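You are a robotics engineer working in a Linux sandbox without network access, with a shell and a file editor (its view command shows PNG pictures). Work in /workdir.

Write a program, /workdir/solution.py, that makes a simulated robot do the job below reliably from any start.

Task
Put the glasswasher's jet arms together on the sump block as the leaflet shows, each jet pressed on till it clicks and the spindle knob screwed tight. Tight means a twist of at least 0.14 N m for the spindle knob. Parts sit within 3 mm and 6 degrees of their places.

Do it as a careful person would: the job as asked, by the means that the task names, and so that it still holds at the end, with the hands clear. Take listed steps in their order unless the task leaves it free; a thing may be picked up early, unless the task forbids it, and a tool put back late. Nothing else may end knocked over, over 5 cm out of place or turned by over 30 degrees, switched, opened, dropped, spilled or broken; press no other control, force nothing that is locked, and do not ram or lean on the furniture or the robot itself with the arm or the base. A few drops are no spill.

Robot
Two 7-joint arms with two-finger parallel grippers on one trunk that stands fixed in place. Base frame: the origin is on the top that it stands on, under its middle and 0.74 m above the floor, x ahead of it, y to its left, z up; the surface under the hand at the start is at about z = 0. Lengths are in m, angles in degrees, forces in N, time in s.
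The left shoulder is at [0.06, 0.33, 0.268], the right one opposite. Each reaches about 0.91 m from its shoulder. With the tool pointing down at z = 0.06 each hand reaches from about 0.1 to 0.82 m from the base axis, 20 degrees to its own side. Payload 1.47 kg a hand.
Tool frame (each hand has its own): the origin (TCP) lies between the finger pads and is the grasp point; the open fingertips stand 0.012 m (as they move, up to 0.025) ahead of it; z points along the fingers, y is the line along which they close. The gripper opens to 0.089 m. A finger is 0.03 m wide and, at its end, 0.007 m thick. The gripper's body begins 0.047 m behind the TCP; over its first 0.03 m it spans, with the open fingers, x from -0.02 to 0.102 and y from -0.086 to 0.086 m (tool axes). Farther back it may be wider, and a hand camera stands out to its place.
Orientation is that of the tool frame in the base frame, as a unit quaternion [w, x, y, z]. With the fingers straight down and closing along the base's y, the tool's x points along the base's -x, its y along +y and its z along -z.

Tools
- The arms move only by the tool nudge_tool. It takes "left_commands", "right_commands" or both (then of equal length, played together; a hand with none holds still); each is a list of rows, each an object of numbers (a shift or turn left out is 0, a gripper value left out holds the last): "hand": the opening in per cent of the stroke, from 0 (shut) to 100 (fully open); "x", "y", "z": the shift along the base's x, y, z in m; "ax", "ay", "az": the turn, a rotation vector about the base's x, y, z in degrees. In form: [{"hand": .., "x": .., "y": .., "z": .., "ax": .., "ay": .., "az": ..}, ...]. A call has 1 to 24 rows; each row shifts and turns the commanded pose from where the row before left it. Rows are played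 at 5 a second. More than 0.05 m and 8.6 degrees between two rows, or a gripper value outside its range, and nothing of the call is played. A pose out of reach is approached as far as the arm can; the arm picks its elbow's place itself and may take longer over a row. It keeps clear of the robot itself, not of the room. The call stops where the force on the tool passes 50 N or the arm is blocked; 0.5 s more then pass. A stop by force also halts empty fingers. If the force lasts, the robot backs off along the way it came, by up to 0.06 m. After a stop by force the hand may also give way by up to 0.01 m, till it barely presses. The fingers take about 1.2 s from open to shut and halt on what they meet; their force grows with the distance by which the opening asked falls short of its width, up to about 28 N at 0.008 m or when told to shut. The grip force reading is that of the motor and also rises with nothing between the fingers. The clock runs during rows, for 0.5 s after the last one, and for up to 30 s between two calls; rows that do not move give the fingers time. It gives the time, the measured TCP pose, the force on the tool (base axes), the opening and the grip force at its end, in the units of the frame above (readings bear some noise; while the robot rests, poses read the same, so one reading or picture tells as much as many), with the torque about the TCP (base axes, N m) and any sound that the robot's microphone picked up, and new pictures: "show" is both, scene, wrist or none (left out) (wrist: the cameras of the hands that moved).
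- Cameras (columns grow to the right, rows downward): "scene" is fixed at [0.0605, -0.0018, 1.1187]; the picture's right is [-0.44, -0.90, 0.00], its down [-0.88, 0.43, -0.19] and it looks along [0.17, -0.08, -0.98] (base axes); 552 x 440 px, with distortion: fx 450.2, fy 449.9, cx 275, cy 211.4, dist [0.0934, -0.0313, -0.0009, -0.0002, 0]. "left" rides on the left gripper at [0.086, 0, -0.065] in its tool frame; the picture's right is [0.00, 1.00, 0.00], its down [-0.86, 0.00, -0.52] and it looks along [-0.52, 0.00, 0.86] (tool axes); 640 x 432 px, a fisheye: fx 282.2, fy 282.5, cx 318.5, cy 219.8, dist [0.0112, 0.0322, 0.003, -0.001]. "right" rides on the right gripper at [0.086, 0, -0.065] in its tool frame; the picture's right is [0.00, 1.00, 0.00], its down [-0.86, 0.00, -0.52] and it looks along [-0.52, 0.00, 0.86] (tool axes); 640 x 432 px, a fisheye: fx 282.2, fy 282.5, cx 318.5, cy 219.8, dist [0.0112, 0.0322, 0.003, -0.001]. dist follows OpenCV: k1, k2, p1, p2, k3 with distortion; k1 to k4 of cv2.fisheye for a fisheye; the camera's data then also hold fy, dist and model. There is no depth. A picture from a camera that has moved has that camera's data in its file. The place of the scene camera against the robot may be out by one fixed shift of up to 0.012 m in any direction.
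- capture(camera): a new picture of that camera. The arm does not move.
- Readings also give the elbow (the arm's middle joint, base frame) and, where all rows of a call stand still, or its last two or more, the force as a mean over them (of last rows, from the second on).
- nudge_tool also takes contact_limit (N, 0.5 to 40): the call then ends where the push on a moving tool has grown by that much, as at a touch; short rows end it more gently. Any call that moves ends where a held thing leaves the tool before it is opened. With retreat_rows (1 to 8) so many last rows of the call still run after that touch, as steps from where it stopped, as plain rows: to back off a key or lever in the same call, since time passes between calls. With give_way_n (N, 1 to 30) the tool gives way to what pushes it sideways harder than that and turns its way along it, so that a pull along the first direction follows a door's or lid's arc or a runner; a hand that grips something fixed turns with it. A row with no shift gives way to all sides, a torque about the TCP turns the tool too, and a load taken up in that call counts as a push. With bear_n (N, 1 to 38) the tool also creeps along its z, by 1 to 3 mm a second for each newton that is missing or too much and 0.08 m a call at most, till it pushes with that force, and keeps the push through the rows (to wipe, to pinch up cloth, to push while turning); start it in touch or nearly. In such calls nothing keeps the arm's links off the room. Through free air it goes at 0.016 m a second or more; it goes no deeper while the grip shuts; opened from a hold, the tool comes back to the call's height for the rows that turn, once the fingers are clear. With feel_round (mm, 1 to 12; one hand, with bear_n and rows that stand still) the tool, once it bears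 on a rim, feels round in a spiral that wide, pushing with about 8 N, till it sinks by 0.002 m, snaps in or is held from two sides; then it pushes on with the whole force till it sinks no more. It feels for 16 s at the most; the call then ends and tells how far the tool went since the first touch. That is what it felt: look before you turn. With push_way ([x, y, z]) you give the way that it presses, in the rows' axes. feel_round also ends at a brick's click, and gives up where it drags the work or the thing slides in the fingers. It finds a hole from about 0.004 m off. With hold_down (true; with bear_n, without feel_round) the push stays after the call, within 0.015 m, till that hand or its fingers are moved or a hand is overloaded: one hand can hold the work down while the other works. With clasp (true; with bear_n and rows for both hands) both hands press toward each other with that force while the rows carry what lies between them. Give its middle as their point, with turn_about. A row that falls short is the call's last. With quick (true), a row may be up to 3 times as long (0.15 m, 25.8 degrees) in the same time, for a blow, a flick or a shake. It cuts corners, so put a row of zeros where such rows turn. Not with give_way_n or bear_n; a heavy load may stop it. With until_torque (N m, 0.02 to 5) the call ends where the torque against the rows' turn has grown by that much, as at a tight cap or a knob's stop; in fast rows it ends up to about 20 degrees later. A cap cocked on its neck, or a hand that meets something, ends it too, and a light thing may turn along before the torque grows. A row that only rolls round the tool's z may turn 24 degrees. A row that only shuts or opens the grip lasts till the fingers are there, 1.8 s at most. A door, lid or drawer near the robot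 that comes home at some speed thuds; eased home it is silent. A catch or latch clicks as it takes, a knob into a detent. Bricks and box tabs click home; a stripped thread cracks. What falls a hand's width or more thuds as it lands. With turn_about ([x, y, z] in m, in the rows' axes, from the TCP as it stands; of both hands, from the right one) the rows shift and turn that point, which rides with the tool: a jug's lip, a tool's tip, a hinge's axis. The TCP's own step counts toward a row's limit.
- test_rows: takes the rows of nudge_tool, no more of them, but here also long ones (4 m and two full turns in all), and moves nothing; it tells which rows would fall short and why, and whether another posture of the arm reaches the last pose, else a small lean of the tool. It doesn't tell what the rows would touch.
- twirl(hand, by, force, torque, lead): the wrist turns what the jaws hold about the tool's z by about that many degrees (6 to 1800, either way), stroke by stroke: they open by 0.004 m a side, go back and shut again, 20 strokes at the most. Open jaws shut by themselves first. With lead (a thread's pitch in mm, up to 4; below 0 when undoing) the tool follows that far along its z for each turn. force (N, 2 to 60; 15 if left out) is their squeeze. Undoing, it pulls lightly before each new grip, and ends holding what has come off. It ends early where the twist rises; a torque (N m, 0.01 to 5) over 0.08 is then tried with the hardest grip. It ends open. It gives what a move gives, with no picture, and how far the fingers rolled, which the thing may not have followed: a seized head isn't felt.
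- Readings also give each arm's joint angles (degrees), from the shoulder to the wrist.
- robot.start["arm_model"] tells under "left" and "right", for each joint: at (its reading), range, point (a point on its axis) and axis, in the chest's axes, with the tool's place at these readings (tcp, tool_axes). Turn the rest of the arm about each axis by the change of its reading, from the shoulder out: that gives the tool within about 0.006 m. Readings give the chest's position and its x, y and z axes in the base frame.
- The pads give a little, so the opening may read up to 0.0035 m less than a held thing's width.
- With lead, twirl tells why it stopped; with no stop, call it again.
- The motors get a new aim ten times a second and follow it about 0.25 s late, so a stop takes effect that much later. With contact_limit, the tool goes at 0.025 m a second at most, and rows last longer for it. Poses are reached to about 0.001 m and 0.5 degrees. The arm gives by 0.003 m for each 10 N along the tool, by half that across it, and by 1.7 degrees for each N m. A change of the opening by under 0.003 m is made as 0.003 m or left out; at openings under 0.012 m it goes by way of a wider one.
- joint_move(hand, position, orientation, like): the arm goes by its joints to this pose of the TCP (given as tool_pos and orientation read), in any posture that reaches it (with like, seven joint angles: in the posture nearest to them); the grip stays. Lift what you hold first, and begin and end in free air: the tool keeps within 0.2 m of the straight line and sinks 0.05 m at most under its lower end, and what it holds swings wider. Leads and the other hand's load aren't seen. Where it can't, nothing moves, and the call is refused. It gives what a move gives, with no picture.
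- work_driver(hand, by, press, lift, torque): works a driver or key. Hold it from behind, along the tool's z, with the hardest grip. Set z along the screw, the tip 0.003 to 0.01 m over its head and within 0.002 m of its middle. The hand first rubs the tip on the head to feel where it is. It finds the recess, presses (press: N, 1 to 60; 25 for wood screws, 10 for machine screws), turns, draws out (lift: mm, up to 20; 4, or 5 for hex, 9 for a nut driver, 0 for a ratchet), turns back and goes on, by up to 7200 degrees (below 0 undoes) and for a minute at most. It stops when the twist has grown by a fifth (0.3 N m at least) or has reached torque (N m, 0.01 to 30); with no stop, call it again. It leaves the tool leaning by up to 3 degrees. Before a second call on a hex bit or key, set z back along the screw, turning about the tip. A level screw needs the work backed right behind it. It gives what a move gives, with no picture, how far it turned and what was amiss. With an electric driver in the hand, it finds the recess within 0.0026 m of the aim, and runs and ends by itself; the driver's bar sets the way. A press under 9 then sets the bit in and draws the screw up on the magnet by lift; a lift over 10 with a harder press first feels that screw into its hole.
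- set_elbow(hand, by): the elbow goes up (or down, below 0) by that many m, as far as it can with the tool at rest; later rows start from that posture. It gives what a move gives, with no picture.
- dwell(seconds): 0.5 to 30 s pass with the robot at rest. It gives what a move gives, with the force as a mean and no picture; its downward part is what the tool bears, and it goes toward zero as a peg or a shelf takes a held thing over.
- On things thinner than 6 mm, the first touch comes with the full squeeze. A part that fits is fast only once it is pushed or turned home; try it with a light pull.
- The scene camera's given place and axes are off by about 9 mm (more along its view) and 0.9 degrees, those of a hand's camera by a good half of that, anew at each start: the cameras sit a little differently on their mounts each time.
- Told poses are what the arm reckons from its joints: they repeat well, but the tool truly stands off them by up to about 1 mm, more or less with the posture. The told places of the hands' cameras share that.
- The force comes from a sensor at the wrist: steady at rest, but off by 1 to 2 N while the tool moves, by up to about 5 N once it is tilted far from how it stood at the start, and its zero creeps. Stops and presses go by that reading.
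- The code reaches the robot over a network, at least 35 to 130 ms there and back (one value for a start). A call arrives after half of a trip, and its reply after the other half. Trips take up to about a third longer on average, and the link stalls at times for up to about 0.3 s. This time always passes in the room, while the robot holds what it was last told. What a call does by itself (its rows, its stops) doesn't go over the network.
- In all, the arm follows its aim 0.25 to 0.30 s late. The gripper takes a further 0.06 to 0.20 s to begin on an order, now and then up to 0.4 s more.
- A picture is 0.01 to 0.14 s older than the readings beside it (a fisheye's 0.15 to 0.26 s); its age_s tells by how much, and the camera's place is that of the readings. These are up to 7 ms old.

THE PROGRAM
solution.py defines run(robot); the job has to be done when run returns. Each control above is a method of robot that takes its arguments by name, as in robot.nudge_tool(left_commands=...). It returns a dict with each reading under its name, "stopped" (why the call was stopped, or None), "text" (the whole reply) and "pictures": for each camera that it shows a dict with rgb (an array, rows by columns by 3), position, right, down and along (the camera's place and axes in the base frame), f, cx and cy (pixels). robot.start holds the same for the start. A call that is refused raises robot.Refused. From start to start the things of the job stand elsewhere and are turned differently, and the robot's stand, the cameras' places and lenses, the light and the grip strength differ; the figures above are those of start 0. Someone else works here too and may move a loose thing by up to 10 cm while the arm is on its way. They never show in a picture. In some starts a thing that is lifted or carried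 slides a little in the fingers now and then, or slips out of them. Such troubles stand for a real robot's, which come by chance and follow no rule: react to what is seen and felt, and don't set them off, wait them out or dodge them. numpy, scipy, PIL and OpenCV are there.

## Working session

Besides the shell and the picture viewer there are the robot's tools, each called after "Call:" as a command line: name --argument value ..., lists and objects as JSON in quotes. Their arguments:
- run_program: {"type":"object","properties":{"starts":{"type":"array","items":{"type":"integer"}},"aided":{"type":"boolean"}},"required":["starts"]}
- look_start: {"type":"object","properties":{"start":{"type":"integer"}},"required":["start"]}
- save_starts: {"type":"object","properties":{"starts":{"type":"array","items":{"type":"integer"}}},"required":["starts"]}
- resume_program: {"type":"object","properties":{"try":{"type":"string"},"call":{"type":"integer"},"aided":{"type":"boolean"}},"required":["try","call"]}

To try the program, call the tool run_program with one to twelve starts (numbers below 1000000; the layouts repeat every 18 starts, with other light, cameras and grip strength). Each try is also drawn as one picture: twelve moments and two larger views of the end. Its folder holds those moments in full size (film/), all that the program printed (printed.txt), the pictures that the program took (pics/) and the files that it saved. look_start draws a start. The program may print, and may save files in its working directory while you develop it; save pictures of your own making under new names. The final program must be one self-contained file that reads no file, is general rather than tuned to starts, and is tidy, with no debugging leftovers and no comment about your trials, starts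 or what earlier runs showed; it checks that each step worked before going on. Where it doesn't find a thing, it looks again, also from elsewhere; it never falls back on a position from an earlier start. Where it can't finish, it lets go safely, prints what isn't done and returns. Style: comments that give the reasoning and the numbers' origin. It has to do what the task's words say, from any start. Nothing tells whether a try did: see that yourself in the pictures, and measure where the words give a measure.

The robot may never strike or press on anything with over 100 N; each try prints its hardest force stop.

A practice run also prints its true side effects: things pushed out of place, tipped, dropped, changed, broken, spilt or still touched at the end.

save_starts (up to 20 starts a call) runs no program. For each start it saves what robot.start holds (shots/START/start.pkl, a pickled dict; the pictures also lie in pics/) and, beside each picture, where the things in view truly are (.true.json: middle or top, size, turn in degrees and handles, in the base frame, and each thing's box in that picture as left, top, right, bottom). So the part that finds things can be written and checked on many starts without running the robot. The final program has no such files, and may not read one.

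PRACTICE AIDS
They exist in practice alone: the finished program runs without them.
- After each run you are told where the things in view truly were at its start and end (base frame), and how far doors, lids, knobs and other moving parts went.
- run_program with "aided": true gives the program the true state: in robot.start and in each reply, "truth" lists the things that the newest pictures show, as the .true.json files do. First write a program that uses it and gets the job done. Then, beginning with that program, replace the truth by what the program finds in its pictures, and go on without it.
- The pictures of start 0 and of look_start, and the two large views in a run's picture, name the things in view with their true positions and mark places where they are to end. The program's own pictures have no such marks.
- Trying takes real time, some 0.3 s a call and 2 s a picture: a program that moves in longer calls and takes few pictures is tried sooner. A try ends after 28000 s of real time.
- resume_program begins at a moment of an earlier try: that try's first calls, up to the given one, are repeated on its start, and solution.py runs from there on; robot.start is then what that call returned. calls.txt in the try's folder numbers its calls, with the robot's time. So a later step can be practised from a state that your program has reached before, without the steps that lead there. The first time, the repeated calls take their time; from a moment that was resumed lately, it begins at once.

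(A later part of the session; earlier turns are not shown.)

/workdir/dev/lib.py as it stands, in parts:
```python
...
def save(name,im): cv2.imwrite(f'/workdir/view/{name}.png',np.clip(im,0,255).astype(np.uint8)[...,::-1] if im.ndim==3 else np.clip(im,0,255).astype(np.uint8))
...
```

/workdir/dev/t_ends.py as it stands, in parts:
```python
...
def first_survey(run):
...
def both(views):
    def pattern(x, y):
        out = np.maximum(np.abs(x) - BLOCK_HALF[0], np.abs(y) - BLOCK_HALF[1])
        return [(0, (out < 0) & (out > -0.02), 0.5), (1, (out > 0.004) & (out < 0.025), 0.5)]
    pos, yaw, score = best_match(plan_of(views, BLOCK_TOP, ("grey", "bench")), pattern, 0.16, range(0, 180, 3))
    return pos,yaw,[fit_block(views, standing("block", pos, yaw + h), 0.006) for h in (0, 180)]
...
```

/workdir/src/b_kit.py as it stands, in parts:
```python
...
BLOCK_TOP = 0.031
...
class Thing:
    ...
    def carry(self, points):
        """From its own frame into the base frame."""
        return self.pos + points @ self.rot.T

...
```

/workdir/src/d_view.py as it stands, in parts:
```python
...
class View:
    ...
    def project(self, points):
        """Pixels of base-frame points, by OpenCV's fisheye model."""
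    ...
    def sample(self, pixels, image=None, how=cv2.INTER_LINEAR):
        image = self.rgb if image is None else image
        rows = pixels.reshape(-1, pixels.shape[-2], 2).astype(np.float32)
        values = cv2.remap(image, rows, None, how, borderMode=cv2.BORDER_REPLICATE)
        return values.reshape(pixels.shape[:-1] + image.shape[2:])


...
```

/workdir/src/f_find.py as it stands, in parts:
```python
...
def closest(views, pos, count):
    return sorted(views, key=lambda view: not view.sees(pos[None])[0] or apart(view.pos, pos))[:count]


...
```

```bash
cd /workdir; grep -n "^def \|^class " src/*.py | head -200
```

```text
src/a_geometry.py:17:def vec(*parts):
src/a_geometry.py:21:def unit(v):
src/a_geometry.py:25:def turn(axis, degrees):
src/a_geometry.py:29:def wrap(degrees, period=360.0):
src/a_geometry.py:33:def heading(degrees):
src/a_geometry.py:37:def bearing(v):
src/a_geometry.py:41:def apart(a, b):
src/a_geometry.py:46:def pointing_down(yaw, lean=0.0):
src/a_geometry.py:54:def yaw_of(rot):
src/a_geometry.py:58:def lean_of(rot):
src/a_geometry.py:62:class Trouble(Exception):
src/a_geometry.py:66:class HeldUp(Trouble):
src/b_kit.py:5:class Round:
src/b_kit.py:25:class JetArm:
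src/b_kit.py:90:class Thing:
src/b_kit.py:136:def standing(kind, pos, yaw=0.0):
src/b_kit.py:140:def resting(kind, pos, yaw, tilt):
src/b_kit.py:148:def settled(part):
src/c_gripper.py:6:def tip_lead(width):
src/c_gripper.py:14:def gripper_boxes(width):
src/c_gripper.py:34:def finger_outline(width):
src/d_view.py:8:class View:
src/d_view.py:94:def join(*edges):
src/d_view.py:98:def line(start, end, count):
src/d_view.py:103:def arc(radius, z, start=0.0, span=360.0, count=36):
src/d_view.py:109:def across(view, edges):
src/d_view.py:116:def edge_contrast(view, edges):
src/d_view.py:123:def nearest_edges(view, edges, reach):
src/d_view.py:142:def best_guess(views, model, guesses):
src/d_view.py:156:def fit_edges(views, model, start, spread, reaches=(3.0, 1.5, 1.0), occluded=True):
src/d_view.py:191:def calibrate(views):
src/e_shapes.py:3:def unobscured(edges, eye, solid):
src/e_shapes.py:9:def turned_edges(profile, bore, eye):
src/e_shapes.py:31:def arm_edges(kind):
src/e_shapes.py:47:def peg_edges(kind, x, eye):
src/e_shapes.py:53:def nipple_edges(arm, x, view):
src/e_shapes.py:60:def fallen_arm_edges(kind, eye):
src/e_shapes.py:73:def block_edges():
src/e_shapes.py:80:def spindle_edges(block, view):
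src/e_shapes.py:86:def edges_of(thing, view):
src/e_shapes.py:95:def fit_thing(views, thing, spread, search=(), axes=np.eye(3), edges=edges_of):
src/e_shapes.py:128:def ramp(value, low, high):
src/e_shapes.py:132:def colour_maps(view):
src/f_find.py:8:def plan_of(views, z, colours):
src/f_find.py:22:def best_match(layers, pattern, radius, yaws):
src/f_find.py:41:def closest(views, pos, count):
src/f_find.py:45:def fit_block(views, block, span):
src/f_find.py:50:def find_block(views):
src/f_find.py:64:def find_leaflet(views):
src/f_find.py:77:def find_bench(views):
src/f_find.py:85:def find_jet_arm(views, kind):
src/f_find.py:101:def rims_of(profile):
src/f_find.py:105:def coloured_rims(view, part):
src/f_find.py:113:def likeness(view, thing):
src/f_find.py:151:def has_colour(view, part):
src/f_find.py:156:def shifted_to(view, pixel, part, middle=None):
src/f_find.py:162:def poses_in(view, kind, tilts):
src/f_find.py:187:def find_round(views, kind, tilts, taken, least):
src/f_find.py:205:def patch_outline(view, part):
src/f_find.py:215:def match_outline(view, outline, part):
src/f_find.py:229:def socket_sign(view, part):
src/f_find.py:238:def rests(part, tilt, yaws):
src/f_find.py:245:def fit_loose(view, part):
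src/f_find.py:250:def nipples_missing(view, arm):
src/f_find.py:259:def fit_loose_arm(view, arm):
src/f_find.py:287:def rate_by_edges(view, part):
src/f_find.py:301:def rate_by_outline(view, part, outline):
src/f_find.py:313:def find_again(view, part):
src/f_find.py:325:def shift_along(view, arm, span, image, low, high):
src/f_find.py:335:def align_by_nipple(view, arm, x):
src/f_find.py:355:def covers(thing, pos):
src/g_hand.py:3:class Kinematics:
src/g_hand.py:60:class Hand:
src/h_room.py:4:def balls(points, radius=0.0):
src/h_room.py:9:def face(half_length, half_width, z):
src/h_room.py:15:def surface(thing):
src/h_room.py:37:def post(pos, foot, radius, top):
src/h_room.py:43:def fixtures(hands, bench):
src/h_room.py:58:def load_box(load):
src/h_room.py:64:def clearance(obstacles, pos, rot, boxes):
src/h_room.py:75:def links(arm, joints):
src/h_room.py:84:def arm_clearance(obstacles, arm, joints):
src/h_room.py:95:def parking(hand, walls=None):
src/h_room.py:104:def resting_arm(arm, joints):
src/h_room.py:114:def lowest(pos, rot, boxes):
src/h_room.py:126:def way_out(rot):
src/h_room.py:133:class Approach:
src/h_room.py:147:def posture_over(arm, pos, rot):
src/h_room.py:156:def approaches(hand, poses, opening, obstacles, least=0.002):
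src/h_room.py:180:def grip_pose(part, yaw, lean=0.0, stretch=0.0):
src/h_room.py:197:def righting_pose(part, lean):
src/h_room.py:205:def face_pose(arm, side, opening):
src/h_room.py:218:def girth(part, pos, rot):
src/h_room.py:226:def landing_pose(load, width, pos, yaw, lean):
src/h_room.py:237:def tool_pose(load, pos, yaw, tilt=np.eye(3)):
src/h_room.py:243:def under_fingertips(kind, lean):
src/h_room.py:251:def load_of(kind, lean):
src/i_scene.py:4:class Step:
src/i_scene.py:33:def jet_steps(kind, arm):
src/i_scene.py:52:def strain(hand, pos, lean=0):
src/i_scene.py:58:class Scene:
src/j_job.py:15:class Job:
src/j_job.py:538:def run(robot):
```

```bash
cd /workdir; sed -n 1,100p src/f_find.py; sed -n 68,175p src/e_shapes.py; sed -n 90,190p src/d_view.py; sed -n 1,135p src/b_kit.py
```

```text
# ------------------------------------------------------------------------------ finding things

# Plans of the bench cover what the hands can reach, in cells of 3 mm.
CELL = 0.003
PLAN = np.moveaxis(np.mgrid[-0.06:0.84:CELL, -0.99:0.90:CELL], 0, -1)


def plan_of(views, z, colours):
    """The named colours on the level z as seen from above, nearer cameras counting for more."""
    points = np.dstack([PLAN, np.full(PLAN.shape[:2], z)])
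    sums, total = np.zeros((len(colours),) + PLAN.shape[:2], np.float32), 1e-6
    for view in views:
        pixels = view.project(points)
        weight = (view.sample(pixels, view.open_pixels()) * view.in_frame(pixels)
                  * (view.pos[2] / np.linalg.norm(points - view.pos, axis=-1)) ** 4)
        total = total + weight
        for layer, colour in zip(sums, colours):
            layer += weight * view.sample(pixels, colour_maps(view)[colour])
    return sums / total


def best_match(layers, pattern, radius, yaws):
    """Lays a pattern on a plan at every place and yaw; gives the best place, yaw and score.

    `pattern(x, y)` lists (layer, region, weight); the score is the weighted mean of the regions.
    """
    cells = int(radius / CELL)
    x, y = np.mgrid[-cells:cells + 1, -cells:cells + 1] * CELL
    best = (None, None, -1.0)
    for yaw in yaws:
        c, s = heading(yaw)[:2]
        score = sum(weight * cv2.filter2D(layers[layer], -1, (region / region.sum()).astype(np.float32),
                                          borderType=cv2.BORDER_CONSTANT)
                    for layer, region, weight in pattern(c * x + s * y, c * y - s * x))
        cell = np.unravel_index(score.argmax(), score.shape)
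        if score[cell] > best[2]:
            best = (vec(PLAN[cell], 0), yaw, float(score[cell]))
    return best


def closest(views, pos, count):
    return sorted(views, key=lambda view: not view.sees(pos[None])[0] or apart(view.pos, pos))[:count]


def fit_block(views, block, span):
    search = ((0, span, 0.002), (1, span, 0.002), (5, 3, 1)) if span else ()
    return fit_thing(closest(views, block.pos, 4), block, (0.003, 0.003, 0, 0, 0, 2), search)


def find_block(views):
    def pattern(x, y):
        out = np.maximum(np.abs(x) - BLOCK_HALF[0], np.abs(y) - BLOCK_HALF[1])
        return [(0, (out < 0) & (out > -0.02), 0.5), (1, (out > 0.004) & (out < 0.025), 0.5)]

    pos, yaw, score = best_match(plan_of(views, BLOCK_TOP, ("grey", "bench")), pattern, 0.16,
                                 range(0, 180, 3))
    if score < 0.6:
        return None
    # Only its two unlike wells tell the block's ends apart.
    fits = [fit_block(views, standing("block", pos, yaw + half_turn), 0.006) for half_turn in (0, 180)]
    return max(fits, key=lambda fit: fit[1])[0]


def find_leaflet(views):
    """Its front foot: a pale strip with bench before it and on both sides."""
    def pattern(x, y):
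        beside = np.abs(y) - LEAFLET_WIDTH / 2
        strip = (x > 0) & (x < 0.03)
        return [(0, strip & (beside < 0), 0.35), (1, (x < 0) & (x > -0.03) & (beside < 0), 0.35),
                (1, strip & (beside > 0) & (beside < 0.03), 0.3)]

    pos, yaw, score = best_match(plan_of(views, 0.002, ("grey", "bench")), pattern, 0.25,
                                 np.arange(-30, 31, 1.5))
    return standing("leaflet", pos, yaw) if score > 0.6 else None


def find_bench(views):
    """The bench top's far end and its two sides, where walls may stand."""
    top = plan_of(views, 0.0, ("bench",))[0] > 0.5
    rows = np.flatnonzero(top.sum(1) * CELL > 0.15)
    columns = np.flatnonzero(top.sum(0) * CELL > 0.15)
    return PLAN[rows[-1], 0, 0], PLAN[0, columns[0], 1], PLAN[0, columns[-1], 1]


def find_jet_arm(views, kind):
    def pattern(x, y):
        beside = np.abs(y) - np.interp(np.abs(x), (0, kind.reach), kind.half_widths)
        beyond = np.abs(x) - kind.reach
        return [(0, (beside < -0.002) & (beyond < 0), 0.4),
                (1, (beside > 0.003) & (beside < 0.012) & (beyond < 0), 0.3),
                (2, (beside < -0.002) & (beyond > 0) & (beyond < CAP_LENGTH), 0.3)]

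    layers = plan_of(views, kind.height - 0.002, ("grey", "bench", kind.colour))
    pos, yaw, score = best_match(layers, pattern, 0.15, range(0, 180, 2))
    if score < 0.62:
        return None
    return fit_thing(closest(views, pos, 3), standing(kind, pos, yaw), (0.003, 0.003, 0, 0, 0, 2),
                     ((0, 0.004, 0.002), (1, 0.004, 0.002), (5, 2, 1)))[0]


        return (z > 0) & (z < kind.height) & (bar | (np.hypot(x, y) < kind.radius - 1e-4))

    return unobscured(join(top, top * (1, 1, 0), *nipples), eye, solid)


def block_edges():
    corners = [vec(a * BLOCK_HALF[0], b * BLOCK_HALF[1], BLOCK_TOP)
               for a, b in ((1, 1), (-1, 1), (-1, -1), (1, -1))]
    sides = [line(a, b, 26)[1:-1] for a, b in zip(corners, corners[1:] + corners[:1])]
    return join(*sides, *(arc(radius, BLOCK_TOP) + vec(x, 0, 0) for x, radius in WELLS.values()))


def spindle_edges(block, view):
    """The spindle's thread and the shoulder under it."""
    edges = turned_edges(((5.9, 124),) + SPINDLE_PROFILE[3:], 0, block.local(view.pos))
    return edges[edges[:, 0, 2] > 0.125]


def edges_of(thing, view):
    eye = thing.local(view.pos)
    if isinstance(thing.kind, Round):
        return turned_edges(thing.kind.profile, thing.kind.bore, eye)
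    if isinstance(thing.kind, JetArm):
        return fallen_arm_edges(thing.kind, eye) if thing.fallen else arm_edges(thing.kind)
    return join(block_edges(), turned_edges(SPINDLE_PROFILE, 0, eye))


def fit_thing(views, thing, spread, search=(), axes=np.eye(3), edges=edges_of):
    """Moves a thing's model till it fits the pictures; gives the thing so moved and the fit's worth,
    which is the share of its edges in sight that were found.

    `spread` holds the expected error of its shift along `axes` (m) and of its turn about them
    (degrees), 0 where it is fixed. `search` lists (index, range, step) to be tried as well.
    """
    spread = np.array(spread, float)
    free = spread > 0
    own = {view: edges(thing, view) for view in views}

    def moved(values):
        change = np.zeros(6)
        change[free] = values
        spin = Rotation.from_rotvec(axes @ change[3:], degrees=True).as_matrix()
        return Thing(thing.kind, thing.pos + axes @ change[:3], spin @ thing.rot)

    def model(view, values):
        return moved(values).carry(own[view])

    values, found, shown = fit_edges(views, model, np.zeros(free.sum()), spread[free])
    if search:
        grids = np.meshgrid(*(np.arange(-span, span + step / 2, step) for _, span, step in search))
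        guesses = np.zeros((grids[0].size, 6))
        for (index, _, _), grid in zip(search, grids):
            guesses[:, index] = grid.ravel()
        rival = fit_edges(views, model, best_guess(views, model, guesses[:, free]), spread[free])
        # Among many guesses one may fit by chance, so it has to be clearly better.
        if rival[1] > found + 0.1 * shown:
            values, found, shown = rival[0], rival[1], max(shown, rival[2])
    return moved(values), found / max(shown, 10)


def ramp(value, low, high):
    return np.clip((value - low) / (high - low), 0, 1)


def colour_maps(view):
    """For each colour, how much each pixel is of it (0 to 1).

    Colours are taken as log ratios to the bench's green in the same picture, which cancels
    exposure and colour cast. Against the bench, grey things come out 0.3 less green than red.
    """
    if view.colours is None:
        logs = np.log(view.rgb + 6)
        ahead = view.pos + view.rot[:, 2] * view.pos[2]
        spots = np.mgrid[-0.25:0.25:0.01, -0.25:0.25:0.01, 0:1].reshape(3, -1).T + ahead * (1, 1, 0)
        samples = view.sample(view.project(spots[view.sees(spots)]), logs)
        greenness = samples[:, 1] - samples[:, 0]
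        bench = np.median(samples[greenness > np.percentile(greenness, 85) - 0.12], 0)
        red, green, blue = np.moveaxis(logs - bench, -1, 0)
        over_red, over_blue = green - red, green - blue
        grey = ramp(-over_red, 0.10, 0.20) * ramp(-over_red, -0.75, -0.55) * ramp(
            -np.abs(over_blue), -0.40, -0.25)
        mat = ramp(-np.abs(over_red), -0.20, -0.12) * ramp(-np.abs(over_blue), -0.22, -0.14)
        lit = (mat * ramp(green, -1.0, -0.75)).astype(np.float32)
        # Black plastic is glossy and mirrors the green, so it is told by being darker than the
        # bench right around it.
        shade = green - cv2.blur(lit * green, (61, 61)) / (cv2.blur(lit, (61, 61)) + 0.02)
        dull = ramp(-np.abs(over_red + 0.1), -0.45, -0.30) * ramp(-np.abs(over_blue), -0.35, -0.22)
        view.colours = {
            "bench": lit,
            "grey": grey,
            "blue": ramp(-over_blue, 0.22, 0.42),
            "red": ramp(-over_red, 0.70, 1.00) * ramp(-over_blue, -0.75, -0.50),
            "yellow": ramp(over_blue, 0.45, 0.75) * ramp(-over_red, 0.20, 0.35),
            "green": ramp(over_blue, 0.18, 0.32) * ramp(over_red, 0.10, 0.25),
            "white": grey * ramp(green, 0.10, 0.30),
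            "black": np.maximum(dull * ramp(-shade, 0.40, 0.60), grey * ramp(-shade, 0.15, 0.30))}
    return view.colours



# Edges of a model are arrays of shape (n, 2, 3): a point on an edge and a second one 0.1 mm
# further along it, so that moving or projecting the array takes the edge's direction along.

def join(*edges):
    return np.concatenate(edges)


def line(start, end, count):
    points = np.linspace(start, end, count)
    return np.stack([points, points + 1e-4 * unit(np.subtract(end, start))], 1)


def arc(radius, z, start=0.0, span=360.0, count=36):
    angles = np.radians(start + span * (np.arange(count) + 0.5) / count)
    angles = np.stack([angles, angles + 1e-4 / radius], 1)
    return np.stack([radius * np.cos(angles), radius * np.sin(angles), np.full_like(angles, z)], -1)


def across(view, edges):
    """Where edges lie in the picture, and the direction across them."""
    pixels = view.project(edges)
    along = unit(pixels[..., 1, :] - pixels[..., 0, :])
    return pixels[..., 0, :], np.stack([along[..., 1], -along[..., 0]], -1)


def edge_contrast(view, edges):
    """Relative change of colour over 2 px across each edge; edges may have leading axes."""
    pixels, normals = across(view, edges)
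    a, b = view.sample(pixels + normals), view.sample(pixels - normals)
    return np.linalg.norm(a - b, axis=-1) / (np.linalg.norm(a + b, axis=-1) / 2 + 20)


def nearest_edges(view, edges, reach):
    """Looks up to `reach` px across each model edge for the picture's edge, to a fraction of a px.

    Gives the pixels, the normals and which of them showed an edge at all.
    """
    pixels, normals = across(view, edges)
    steps = np.arange(-reach - 0.75, reach + 0.8, 0.25)
    colours = view.sample(pixels[:, None] + steps[:, None] * normals[:, None], how=cv2.INTER_CUBIC)
    slope = np.linalg.norm(colours[:, 4:] - colours[:, :-4], axis=-1)
    left, middle, right = slope[:, :-2], slope[:, 1:-1], slope[:, 2:]
    steps = steps[3:-3]
    peaks = middle * ((middle >= left) & (middle > right)) / (1 + (steps / reach) ** 2)
    pick = np.arange(len(edges)), peaks.argmax(1)
    bend = np.minimum(left[pick] - 2 * middle[pick] + right[pick], -1e-6)
    offset = steps[pick[1]] + 0.25 * np.clip((left[pick] - right[pick]) / (2 * bend), -1, 1)
    # Grain alone makes slopes of up to about 3 grey levels a pixel.
    return pixels + offset[:, None] * normals, normals, peaks[pick] > 3.5


def best_guess(views, model, guesses):
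    """Of the guessed parameters, those whose edges show the most contrast."""
    scores = np.zeros(len(guesses))
    for view in views:
        edges = np.array([model(view, guess) for guess in guesses])
        pixels = view.project(edges[..., 0, :])
        # The cap and the root keep a few glaring edges from outvoting many faint ones.
        contrast = np.sqrt(np.minimum(edge_contrast(view, edges), 0.25))
        shown = view.sample(pixels, view.open_pixels()) > 0.9
        if shown.any():
            scores += np.where(shown, contrast, contrast[shown].mean()).sum(1)
    return np.array(guesses[scores.argmax()], float)


def fit_edges(views, model, start, spread, reaches=(3.0, 1.5, 1.0), occluded=True):
    """Adjusts the parameters of `model(view, parameters)` till its edges lie on the pictures'.

    `spread` tells how far each parameter may be expected to lie from `start`. Gives the
    parameters, how many edges were found within 0.7 px, and how many were in sight.
    """
    start, spread = np.array(start, float), np.array(spread, float)
    values = start.copy()
    for reach in reaches:
        matches, shown_count = [], 0
        for view in views:
            edges = model(view, values)
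            shown = view.sees(edges[:, 0]) if occluded else np.ones(len(edges), bool)
            pixels, normals, found = nearest_edges(view, edges, reach)
            keep = shown & found
            matches.append((view, keep, pixels[keep], normals[keep]))
            shown_count += shown.sum()
        if sum(keep.sum() for _, keep, _, _ in matches) < 2 * len(values) + 4:
            return values, 0, shown_count

        def misses(trial):
            points = [model(view, trial)[keep, 0] for view, keep, _, _ in matches]
            return np.concatenate([((view.project(at) - pixels) * normals).sum(1) for at, (
                view, _, pixels, normals) in zip(points, matches)])

        def cost(steps):
            # A good edge is found to about 0.2 px, which sets the weight of the expectation.
            return np.r_[misses(start + steps * spread), 0.2 * steps / np.hypot(1, steps / 3) ** 0.5]

        steps = least_squares(cost, (values - start) / spread, loss="cauchy", f_scale=0.25 * reach,
                              max_nfev=12).x
        values = start + steps * spread
    return values, (np.abs(misses(values)) < 0.7).sum(), shown_count


# ----------------------------------------------------------------------------------- the kit
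# Sizes were measured in calibrated hand-camera pictures. A part's place is the middle of its foot.

@dataclass(frozen=True)
class Round:
    """A turned part."""
    name: str
    count: int
    colour: str
    profile: tuple      # (radius, height) in mm, from the foot up
    bore: float         # radius of the hole in its top
    grip: float         # height of the fingertips over its foot when it is held
    tilts: tuple = (90,)    # how else it can come to rest after a fall

    @property
    def radius(self):
        return max(radius for radius, _ in self.profile) / 1000

    @property
    def height(self):
        return self.profile[-1][1] / 1000


@dataclass(frozen=True)
class JetArm:
    """A tapered bar with a round hub, nipples on top and a coloured cap on each end."""
    name: str
    count: int
    colour: str
    radius: float       # of the hub
    height: float
    reach: float        # from the hub's middle to the cap
    half_widths: tuple  # at the hub and at the cap
    nipples: tuple      # their distances from the hub's middle, on either side
    nipple_radius: float
    play: float         # the degrees by which it can rock on the spindle
    grip: float
    tilts: tuple        # after a fall it may lie on its side, or askew on its nipples
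    bore: float = 0.0065

    @property
    def profile(self):
        """Its cross-section, given like that of a turned part."""
        return 1000 * np.array([(self.radius, 0), (self.radius, self.height),
                                (self.nipple_radius, self.height + NIPPLE_HEIGHT)])

    def width_at(self, x):
        return 2 * np.interp(x, (self.radius, self.reach), self.half_widths)


PIPE = Round("overflow pipe", 1, "black", ((11.9, 0.7), (11.9, 51.7)), 0.0088, 0.033)
FILTER = Round("filter", 1, "yellow", ((22.4, 0.7), (22.4, 38), (24.8, 38), (24.8, 49.5)), 0.0195, 0.032,
               (86, 180))
RING = Round("slip ring", 2, "white", ((17, 0.3), (17, 8.6)), 0.0065, 0.001)
SPACER = Round("spacer", 1, "green", ((12.9, 0.3), (12.9, 21.5)), 0.0064, 0.004)
KNOB = Round("spindle knob", 1, "black", ((7.7, 0.2), (7.7, 5.2), (14.3, 5.2), (14.3, 14.8)), 0.0042,
             0.002, (90, 180))
BLUE_JET = Round("blue jet", 6, "blue", ((8.85, 0.4), (8.85, 11.6), (4, 17.1)), 0.0014, 0.002,
                 (90, 133, 180))
RED_JET = Round("red jet", 2, "red", ((7.75, 0.3), (7.75, 10.5), (4, 17.1)), 0.0014, 0.002,
                (90, 122, 180))
WASH_ARM = JetArm("wash arm", 1, "blue", 0.0219, 0.0198, 0.134, (0.0175, 0.0131),
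                  (0.048, 0.084, 0.120), 0.0039, 3.8, 0.003, (90, 159))
RINSE_ARM = JetArm("rinse arm", 1, "red", 0.0159, 0.0138, 0.113, (0.0116, 0.0081),
                   (0.100,), 0.0029, 7.3, 0.002, (90, 142))
ROUND_KINDS = (FILTER, BLUE_JET, RED_JET, SPACER, RING, PIPE, KNOB)

NIPPLE_HEIGHT = 0.0061
CAP_LENGTH = 0.007

# The sump block: its origin is on the bench under the spindle, its x points to the filter's well.
BLOCK_HALF = (0.105, 0.055)
BLOCK_TOP = 0.031
PLATE_RIM, PLATE_TOP = 0.006, 0.005     # its base plate stands out all round
WELL_FLOOR = 0.008
WELLS = {PIPE: (-0.068, 0.0127), FILTER: (0.068, 0.0235)}     # place along x, radius
BOSS_TOP = 0.066
SPINDLE_TOP = 0.156
THREAD_START = 0.1485   # the knob's foot drops this far before it has to be turned
SPINDLE = Round("spindle", 1, "grey", ((6, 0), (6, 156)), 0, 0)
SPINDLE_PROFILE = ((21.4, 31), (19.1, 66), (5.9, 66), (5.9, 139), (4, 139), (4, 154), (3, 156))

FLANGE = Round("foot of an arm's base", 2, "white", ((70, 0), (70, 8)), 0, 0)

# The leaflet leans back from its front foot.
LEAFLET_WIDTH, LEAFLET_DEPTH, LEAFLET_HEIGHT = 0.42, 0.193, 0.265


@dataclass(eq=False)
class Thing:
    """Something at a known place, with its axes in the base frame."""
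    kind: object
    pos: np.ndarray
    rot: np.ndarray

    @property
    def yaw(self):
        """The way its x points; for a turned part that has fallen over, the way its top points."""
        return bearing(self.rot[:, 0]) if isinstance(self.kind, JetArm) else yaw_of(self.rot)

    @property
    def tilt(self):
        return math.degrees(math.acos(np.clip(self.rot[2, 2], -1, 1)))

    @property
    def middle(self):
        return self.carry(self.kind.height / 2 * UP)

    @property
    def fallen(self):
        return self.tilt > 45

    def carry(self, points):
        """From its own frame into the base frame."""
        return self.pos + points @ self.rot.T

    def local(self, points):
        return (points - self.pos) @ self.rot

    def seen_from(self, pos, rot):
        """The same thing in the frame that has this place and these axes."""
        return Thing(self.kind, (self.pos - pos) @ rot, rot.T @ self.rot)

    def bounds(self):
        """The corners of the box round it, in its own frame."""
        kind = self.kind
        if isinstance(kind, Round):
            corner = vec(kind.radius, kind.radius, kind.height)
        elif isinstance(kind, JetArm):
            corner = vec(kind.reach + CAP_LENGTH, kind.half_widths[0], kind.height)
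        else:
            corner = vec(BLOCK_HALF, BLOCK_TOP)
        return corner * (-1, -1, 0), corner
```

```bash
cd /workdir; grep -n "find_block\|fit_block" src/*.py; ls -la dev/final_v*.py; cmp dev/final_v4.py solution.py; cat dev/lib.py; sed -n 58,260p src/i_scene.py
```

```text
src/f_find.py:45:def fit_block(views, block, span):
src/f_find.py:50:def find_block(views):
src/f_find.py:60:    fits = [fit_block(views, standing("block", pos, yaw + half_turn), 0.006) for half_turn in (0, 180)]
src/i_scene.py:121:        stays = self.block and fit_block(views, self.block, 0)[1] > 0.3
src/i_scene.py:122:        block, leaflet = self.block if stays else find_block(views), self.leaflet or find_leaflet(views)
-rw-r--r-- 1 agent agent 109570 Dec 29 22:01 dev/final_v1.py
-rw-r--r-- 1 agent agent 111804 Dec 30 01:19 dev/final_v2.py
-rw-r--r-- 1 agent agent 112797 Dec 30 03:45 dev/final_v3.py
-rw-r--r-- 1 agent agent 112797 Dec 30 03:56 dev/final_v4.py
dev/final_v4.py solution.py differ: byte 42873, line 935
import glob,pickle,time,json,sys
for f in sorted(glob.glob('/workdir/src/*.py')): exec(compile(open(f).read(),f,'exec'))
def mk(r,h,mount=np.zeros(6)):
    q=r[h+'_orientation']; return View(r['pictures'][h],np.array(r[h+'_tool_pos']),Rotation.from_quat([*q[1:],q[0]]).as_matrix(),r[h+'_width'],mount)
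def survey_views(run,verbose=False):
    out=[]
    for h in ('left','right'):
        vs=[mk(pickle.load(open(f,'rb')),h) for f in sorted(glob.glob(f'{run}/snap*_{h}_sv.pkl'))]
        m,q=calibrate(vs)
        if verbose: print(run,h,np.round(m*([1e3]*3+[57.3]*3),2),round(q,2))
        for v in vs: v.set_mount(m)
        out+=vs
    return out
def truth(start):
    seen={}
    for c in ['scene','left','right']:
        for th in json.load(open(f'/workdir/shots/{start%18}/pics/000_{c}.true.json'))['things']: seen[(th['name'],tuple(th['centre']))]=th
    return list(seen.values())
def save(name,im): cv2.imwrite(f'/workdir/view/{name}.png',np.clip(im,0,255).astype(np.uint8)[...,::-1] if im.ndim==3 else np.clip(im,0,255).astype(np.uint8))
import re
def mounts(run):
    out={}
    for l in open(run+'/log.txt'):
        m=re.match(r'mount (\w+) \[(.*)\]',l)
        if m: out[m[1]]=np.array(m[2].split(),float)/([1e3]*3+[57.3]*3)
    return out
def snap(run,n,mrun=None):
    f=glob.glob(f'{run}/snap_{n:03d}_*.pkl')[0]; h='left' if 'left' in f.split('/')[-1] else 'right'
    r=pickle.load(open(f,'rb')); v=mk(r,h,mounts(mrun or run)[h]); v.truth=r.get('truth'); v.raw=r['pictures'][h]['rgb']; return v
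def crop(v,at,size=90,zoom=4,things=(),gain=1.5,edges=None):
    u,w=v.project(np.array(at,float)).astype(int); pad=cv2.copyMakeBorder(v.raw,300,300,300,300,cv2.BORDER_CONSTANT)
    sx,sy=(size,size) if np.isscalar(size) else size
    im=pad[w+300-sy:w+300+sy,u+300-sx:u+300+sx].astype(np.float32)
    im=(255*np.clip(im*gain/255,0,1)**0.8).astype(np.uint8); im=cv2.resize(im,None,fx=zoom,fy=zoom,interpolation=cv2.INTER_CUBIC)
    for t in things:
        e=t.carry((edges or edges_of)(t,v))[:,0]; e=e[v.sees(e)]
        for p in v.project(e): cv2.circle(im,(int(((p[0]-u+sx+0.5)*zoom-0.5)*4),int(((p[1]-w+sy+0.5)*zoom-0.5)*4)),4,(255,0,255),-1,cv2.LINE_AA,2)
    return im
def pic(run,name,mount,width):
    """A view from a try's own pics folder."""
    j=json.load(open(f'{run}/pics/{name}.json')); j['rgb']=cv2.imread(f'{run}/pics/{name}.png')[...,::-1].copy()
    cam=np.array([j['right'],j['down'],j['along']]).T; rot=Rotation.from_matrix(cam@CAMERA_AXES.T).as_matrix()
    v=View(j,np.array(j['position'])-rot@CAMERA_PLACE,rot,width,mount); v.raw=j['rgb']; return v
class Scene:
    """What is known of the bench, and the ways in which the hands can work on it."""

    def __init__(self, hands):
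        self.hands = hands
        self.block = self.leaflet = self.fixed = None
        self.parked = {hand: parking(hand) for hand in hands}
        self.yaws = []          # the block's, as each look has shown it
        self.loose = []
        self.done = []          # the steps whose parts are on the block
        self.clicked = []       # those of them whose jets have clicked
        self.barred = set()     # (step or loose part, hand, lean) that the robot refused
        self.turned = {WASH: 0.0, RINSE: 0.0}       # how far each arm has turned off its place

    def seat(self, step):
        """A step's part as it sits once it is fitted."""
        base = self.seat(step.arm) if step.arm else self.block
        return standing(step.kind, vec(base.carry(vec(step.x, 0, 0))[:2], step.level),
                        base.yaw + step.yaw + self.turned.get(step, 0))

    def tilt(self, step):
        """How a part has to be tilted to go on straight: a jet, like its arm under the push."""
        play = math.copysign(step.arm.kind.play, step.x) if step.arm else 0
        return Rotation.from_rotvec(play * self.seat(step).rot[:, 1], degrees=True).as_matrix()

    def note_yaw(self, yaw):
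        """A picture may take the block's base plate for its top and be a degree out; the median is not."""
        self.yaws.append(self.yaws[0] + wrap(yaw - self.yaws[0]))
        self.block.rot = turn("z", np.median(self.yaws))

    def fitted(self, but=None):
        return [self.seat(step) for step in self.done if step is not but]

    def spindle(self):
        return standing(SPINDLE, self.block.pos)

    def needed(self, kind):
        return kind.count - sum(step.kind is kind for step in self.done)

    def missing(self):
        return [kind for kind in (WASH_ARM, RINSE_ARM) + ROUND_KINDS
                if len(self.parts(kind)) < self.needed(kind)]

    def parts(self, kind):
        return [part for part in self.loose if part.kind is kind]

    def other(self, hand):
        return self.hands[hand is self.hands[0]]

    def handiest(self, pos):
        return sorted(self.hands, key=lambda hand: strain(hand, pos))

    def obstacles(self, hand, part=None, step=None):
        """All that is in a hand's way, but for that loose part and the part of that step."""
        things = [self.block] + [thing for thing in self.loose if thing is not part]
        idle = self.other(hand)
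        return np.vstack([self.fixed, resting_arm(idle.arm, self.parked[idle])]
                         + [surface(thing) for thing in things + self.fitted(step)])

    def find_all(self, views):
        """Takes in a round of pictures; tells whether they show the block and the leaflet."""
        views = [view.past(self.fitted()) for view in views]
        # Close looks and touch have told the block's place better than these pictures can.
        stays = self.block and fit_block(views, self.block, 0)[1] > 0.3
        block, leaflet = self.block if stays else find_block(views), self.leaflet or find_leaflet(views)
        if not block or not leaflet:
            return False
        self.block, self.leaflet, self.yaws = block, leaflet, self.yaws if stays else [block.yaw]
        self.fixed = np.vstack([fixtures(self.hands, find_bench(views)), surface(leaflet)])
        self.parked = {hand: parking(hand, self.fixed) for hand in self.hands}
        self.find_loose([view.past([block] + self.fitted()) for view in views])
        return True

    def find_loose(self, views):
        arms = [find_jet_arm(views, kind) for kind in (WASH_ARM, RINSE_ARM) if self.needed(kind)]
        self.loose = [arm for arm in arms if arm]
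        flanges = [standing(FLANGE, hand.arm.shoulder * (1, 1, 0)) for hand in self.hands]
        taken = [self.block, self.leaflet, *flanges, *self.loose]
        # What clearly matches a standing part is taken for one, till a close look tells otherwise.
        for least, fallen in ((0.5, False), (0.4, True)):
            rated = [pair for kind in ROUND_KINDS if kind in self.missing()
                     for pair in find_round(views, kind, (0,) + kind.tilts * fallen, taken, least)]
            # The pipe and the knob are both black, so the best matches of all kinds choose first.
            for _, part in sorted(rated, key=lambda pair: -pair[0]):
                if (part.kind in self.missing()
                        and not any(covers(other, part.middle) for other in self.loose)):
                    self.loose.append(part)

    def ways_to_pick(self, part, hand, lean, also=(), along=0.0, askew=0, stretch=0.5):
        """Ways to a part past all obstacles and those `also` given.

        An arm may be taken so far `along` from its hub, and a fallen part so many degrees `askew`.
        """
        if (part, hand, lean) in self.barred:
            return
        obstacles = np.vstack([self.obstacles(hand, part), *also])
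        spot = Thing(part.kind, part.carry(vec(along, 0, 0)), part.rot)
        any_yaw = isinstance(part.kind, Round) and not part.fallen
        yaws = range(0, 360, 10) if any_yaw else part.yaw + askew + vec(180, 0)
        # A part is found to within a millimetre, so a tight spot may be entered with 3 mm a side.
        for gap, stretched in ((0.006, 0), (0.003, 0), (0.003, stretch)):
            poses = [(*grip_pose(spot, yaw, lean, stretched), 0) for yaw in yaws]
            yield from approaches(hand, poses, girth(part, *poses[0][:2]) + 2 * gap, obstacles)

    # A plan is a part, the ways to pick it, and the lean at which to set it down again, if at all.

    def plans_to_right(self, part):
        return self.plans_to_roll(part) if isinstance(part.kind, JetArm) else self.plans_to_raise(part)

    def plans_to_roll(self, arm):
        """A fallen arm is taken by its faces, and rolled over as it is set down."""
        opening = arm.kind.height + 0.013
        poses = [(*face_pose(arm, side, opening), 0) for side in (0, 180)]
        for hand in self.handiest(arm.pos):
            yield arm, approaches(hand, poses, opening, self.obstacles(hand, arm)), 0

    def plans_to_raise(self, part):
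        """A fallen part is taken with its top toward the camera and set down with the camera high.

        That turns it by up to 75 degrees, and from there it rocks onto its foot by itself. One that
        has fallen beyond its side is first laid on its side.
        """
        by = part.tilt - 90 if part.tilt > 100 else 90
        # The raised corner of a leaning finger has to stay under the part's axis.
        leans = (15, 8) if part.kind.radius > 0.01 else (8, 0)
        for gap, lean, hand in product((0.006, 0.003), leans, self.hands):
            ways = approaches(hand, [(*righting_pose(part, lean), 0)], 2 * (part.kind.radius + gap),
                              self.obstacles(hand, part))
            yield part, ways, max(lean - by, STEEPEST)

    def plans_to_shift(self, part):
        """Any grip will do to move a part to a better place; the surest come first."""
        if isinstance(part.kind, JetArm):
            # The grip bears an arm's weight up to 8 cm from its hub.
            grips = [dict(along=along) for along in (0, 0.05, -0.05, 0.08, -0.08)]
        else:
            # A part that has rolled up against something can still be taken by its ends.
            grips = [dict(stretch=stretch, askew=askew) for stretch in (0.5, 1)
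                     for askew in ((0, 90, 20, -20, 70, 110) if part.fallen else (0,))]
        for grip, lean, hand in product(grips, LEANS, self.handiest(part.pos)):
            yield part, self.ways_to_pick(part, hand, lean, **grip), lean

    def plans_to_fetch(self, step, holds):
        """Taking a part so that it can be fitted comes first, then what would make that possible."""
        parts, seat = self.parts(step.kind), self.seat(step)
        choices = [(part, hand, lean) for part in parts if not part.fallen for hand, lean in holds]
        choices.sort(key=lambda choice: strain(choice[1], choice[0].pos, choice[2])
                     + strain(choice[1], seat.pos))
        return chain(((choice[0], self.ways_to_pick(*choice), None) for choice in choices),
                     *(self.plans_to_right(part) for part in parts if part.fallen),
                     *map(self.plans_to_shift, parts))

    def ways_to_seat(self, step, hand, load):
        seat = self.seat(step)
        foot, poses = vec(seat.pos[:2], step.release), []
        for turned in (0, 180) if isinstance(step.kind, JetArm) else range(0, 360, 10):
            # A jet is best held with the fingers on either side of its arm, away from the others.
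            penalty = abs(wrap(turned, 180)) / 10 if step.arm else 0
            poses.append((*tool_pose(load, foot, seat.yaw + turned, self.tilt(step)), penalty))
        return approaches(hand, poses, 2 * step.kind.radius + 0.011,
                          self.obstacles(hand, step=step.arm))

    def holds_for(self, step):
        """The hands and leans with which a step's part could be fitted."""
        refused = {hand for barred, hand, _ in self.barred if barred is step}
        for hands, leans in product(([hand for hand in self.hands if hand not in refused], self.hands),
                                    (FITTING_LEANS, LEANS[:7])):
            holds = [(hand, lean) for lean in leans for hand in hands
                     if (step, hand, lean) not in self.barred
                     and any(self.ways_to_seat(step, hand, load_of(step.kind, lean)))]
            if holds:
                break
        return holds

    def ways_to_tamp(self, step):
        """Ways down onto a jet's top. Flat fingertips keep it straight, so lean counts the most."""
        for lean, hand in product(LEANS[:9], self.handiest(self.seat(step).pos)):
            yield from self.ways_to_seat(step, hand, under_fingertips(step.kind, lean))

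    def ways_to_twirl(self, step):
        for hand in self.handiest(self.block.pos):
            yield from self.ways_to_seat(step, hand, load_of(step.kind, 0))

    def ways_to_straddle(self, step):
        """Ways down with a finger on either side of a mounted arm's end, where it ought to be."""
        kind, hub, yaw = step.kind, self.seat(step).pos, self.block.yaw + step.yaw
        along = kind.reach - 0.03
        off = along * math.radians(abs(self.turned[step]))
        opening = min(kind.width_at(along) + 2 * (off + 0.01), STROKE)
        ends = [standing(kind, hub + along * heading(way), way) for way in (yaw, yaw + 180)]
        for hand, end, lean in sorted(product(self.hands, ends, FITTING_LEANS),
                                      key=lambda entry: strain(entry[0], entry[1].pos, entry[2])):
            # With the camera facing the hub, the picture shows the whole arm and the block.
            poses = [(*grip_pose(end, end.yaw + 180, lean), 0), (*grip_pose(end, end.yaw, lean), 5)]
            yield from approaches(hand, poses, opening, self.obstacles(hand, step=step))

    def ways_to_set_down(self, hand, lean, holds):
        """Ways to free places where the load can be righted or taken with one of the `holds`."""
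        load, kind, obstacles = hand.load, hand.load.kind, self.obstacles(hand)
        low = obstacles[obstacles[:, 2] < 0.2]
        places = np.mgrid[0.12:0.6:0.03, -0.6:0.6:0.03, 0:1].reshape(3, -1).T
        room = np.array([(np.hypot(*(low[:, :2] - place[:2]).T) - low[:, 3]).min() for place in places])
        # The jet arms will sweep 0.14 m round the spindle; a hand needs 5 cm more to come down.
```

```bash
cd /workdir; cat > dev/t_ends2.py <<'EOF'
exec(open('/workdir/dev/t_ends.py').read().split("if __name__")[0])
tiles=[]
for run in sys.argv[1:]:
    vs=first_survey(run); pos,yaw,fits=both(vs)
    b=max(fits,key=lambda f:f[1])[0]
    pickle.dump((pos,yaw,fits),open(f'/workdir/dev/ef_{run[-3:]}.pkl','wb')) if False else None
    row=[]
    for v in closest(vs,b.pos,4):
        g=np.moveaxis(np.mgrid[-0.08:0.08:0.0007,-0.13:0.13:0.0007],0,-1)
        pts=b.carry(np.dstack([g[...,1],g[...,0],np.full(g.shape[:2],BLOCK_TOP)]))
        row.append(v.sample(v.project(pts),v.raw.astype(np.float32)))
    tiles.append(np.hstack(row))
save('ends',np.vstack(tiles)*1.3)
EOF
python dev/t_ends2.py runs/069_start219 runs/069_start215 runs/064_start200 runs/062_start190; sed -n 1,88p src/d_view.py
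```

```text
# ---------------------------------------------------------------------------------- pictures

# The hand camera's nominal place and axes (right, down, along) in the tool frame.
CAMERA_PLACE = np.array([0.086, 0.0, -0.065])
CAMERA_AXES = Rotation.from_euler("zy", [90, -31.12], degrees=True).as_matrix()


class View:
    """A hand camera's picture with the pose of the tool that took it."""

    def __init__(self, picture, tool_pos, tool_rot, width, mount):
        self.lens = {key: picture[key] for key in ("f", "fy", "cx", "cy", "dist")}
        self.rgb = cv2.GaussianBlur(picture["rgb"].astype(np.float32), (0, 0), 0.6)
        self.tool_pos, self.tool_rot, self.width = tool_pos, tool_rot, width
        self.screens = []       # things that hide what is behind them
        self.colours = self.unhidden = None
        self.set_mount(mount)

    def set_mount(self, mount):
        """`mount` is the camera's shift (m) and turn (rad) off its nominal place, in its axes."""
        self.pos = self.from_tool(CAMERA_PLACE + CAMERA_AXES @ mount[:3])
        self.rot = self.tool_rot @ CAMERA_AXES @ Rotation.from_rotvec(mount[3:6]).as_matrix()

    def from_tool(self, points):
        return self.tool_pos + points @ self.tool_rot.T

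    def past(self, screens):
        """The same picture, for looking at what is not behind these things."""
        view = copy.copy(self)
        view.screens, view.unhidden = screens, None
        return view

    def project(self, points):
        """Pixels of base-frame points, by OpenCV's fisheye model."""
        x, y, z = np.moveaxis((points - self.pos) @ self.rot, -1, 0)
        radius = np.maximum(np.hypot(x, y), 1e-9)
        angle = np.minimum(np.arctan2(radius, z), 1.6)
        scale = angle * np.polyval([*self.lens["dist"][::-1], 1.0], angle * angle) / radius
        return np.stack([self.lens["cx"] + self.lens["f"] * x * scale,
                         self.lens["cy"] + self.lens["fy"] * y * scale], -1)

    def ray(self, pixels):
        """The directions in the base frame in which pixels look."""
        offset = (pixels - (self.lens["cx"], self.lens["cy"])) / (self.lens["f"], self.lens["fy"])
        bent = angle = np.linalg.norm(offset, axis=-1, keepdims=True)
        for _ in range(8):
            angle = bent / np.polyval([*self.lens["dist"][::-1], 1.0], angle * angle)
        return np.concatenate([unit(offset) * np.sin(angle), np.cos(angle)], -1) @ self.rot.T

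    def in_frame(self, pixels):
        """Within the picture and its image circle, whose rim is black from about 325 px on."""
        rows, columns = self.rgb.shape[:2]
        u, v = pixels[..., 0], pixels[..., 1]
        return ((u > 3) & (u < columns - 4) & (v > 3) & (v < rows - 4)
                & (np.hypot(u - self.lens["cx"], v - self.lens["cy"]) < 315))

    def hidden(self, points, margin=0.001):
        """Which points lie behind the hand's own fingers or body, or behind a screen."""
        tool = Thing("hand", self.tool_pos, self.tool_rot)
        boxes = [(tool, vec(x0, y0, -0.15), vec(x1, y1, z))
                 for x0, x1, y0, y1, z in gripper_boxes(self.width)[:11]]
        behind = np.zeros(points.shape[:-1], bool)
        for frame, low, high in boxes + [(thing, *thing.bounds()) for thing in self.screens]:
            eye = frame.local(self.pos)
            way = frame.local(points) - eye
            way = np.where(np.abs(way) < 1e-9, 1e-9, way)
            first, second = (low - margin - eye) / way, (high + margin - eye) / way
            enter, leave = np.minimum(first, second).max(-1), np.maximum(first, second).min(-1)
            behind |= (enter < leave) & (enter < 1) & (leave > 0)
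        return behind

    def sees(self, points):
        return self.in_frame(self.project(points)) & ~self.hidden(points)

    def open_pixels(self):
        """1 where the picture shows the room, 0 where it shows the hand, a screen or nothing."""
        if self.unhidden is None:
            rows, columns = self.rgb.shape[:2]
            pixels = np.dstack(np.meshgrid(np.arange(1.5, columns, 4), np.arange(1.5, rows, 4)))
            free = self.in_frame(pixels) & ~self.hidden(self.pos + self.ray(pixels), 0.002)
            self.unhidden = cv2.resize(free.astype(np.float32), (columns, rows))
        return self.unhidden

    def sample(self, pixels, image=None, how=cv2.INTER_LINEAR):
        image = self.rgb if image is None else image
        rows = pixels.reshape(-1, pixels.shape[-2], 2).astype(np.float32)
        values = cv2.remap(image, rows, None, how, borderMode=cv2.BORDER_REPLICATE)
        return values.reshape(pixels.shape[:-1] + image.shape[2:])
```

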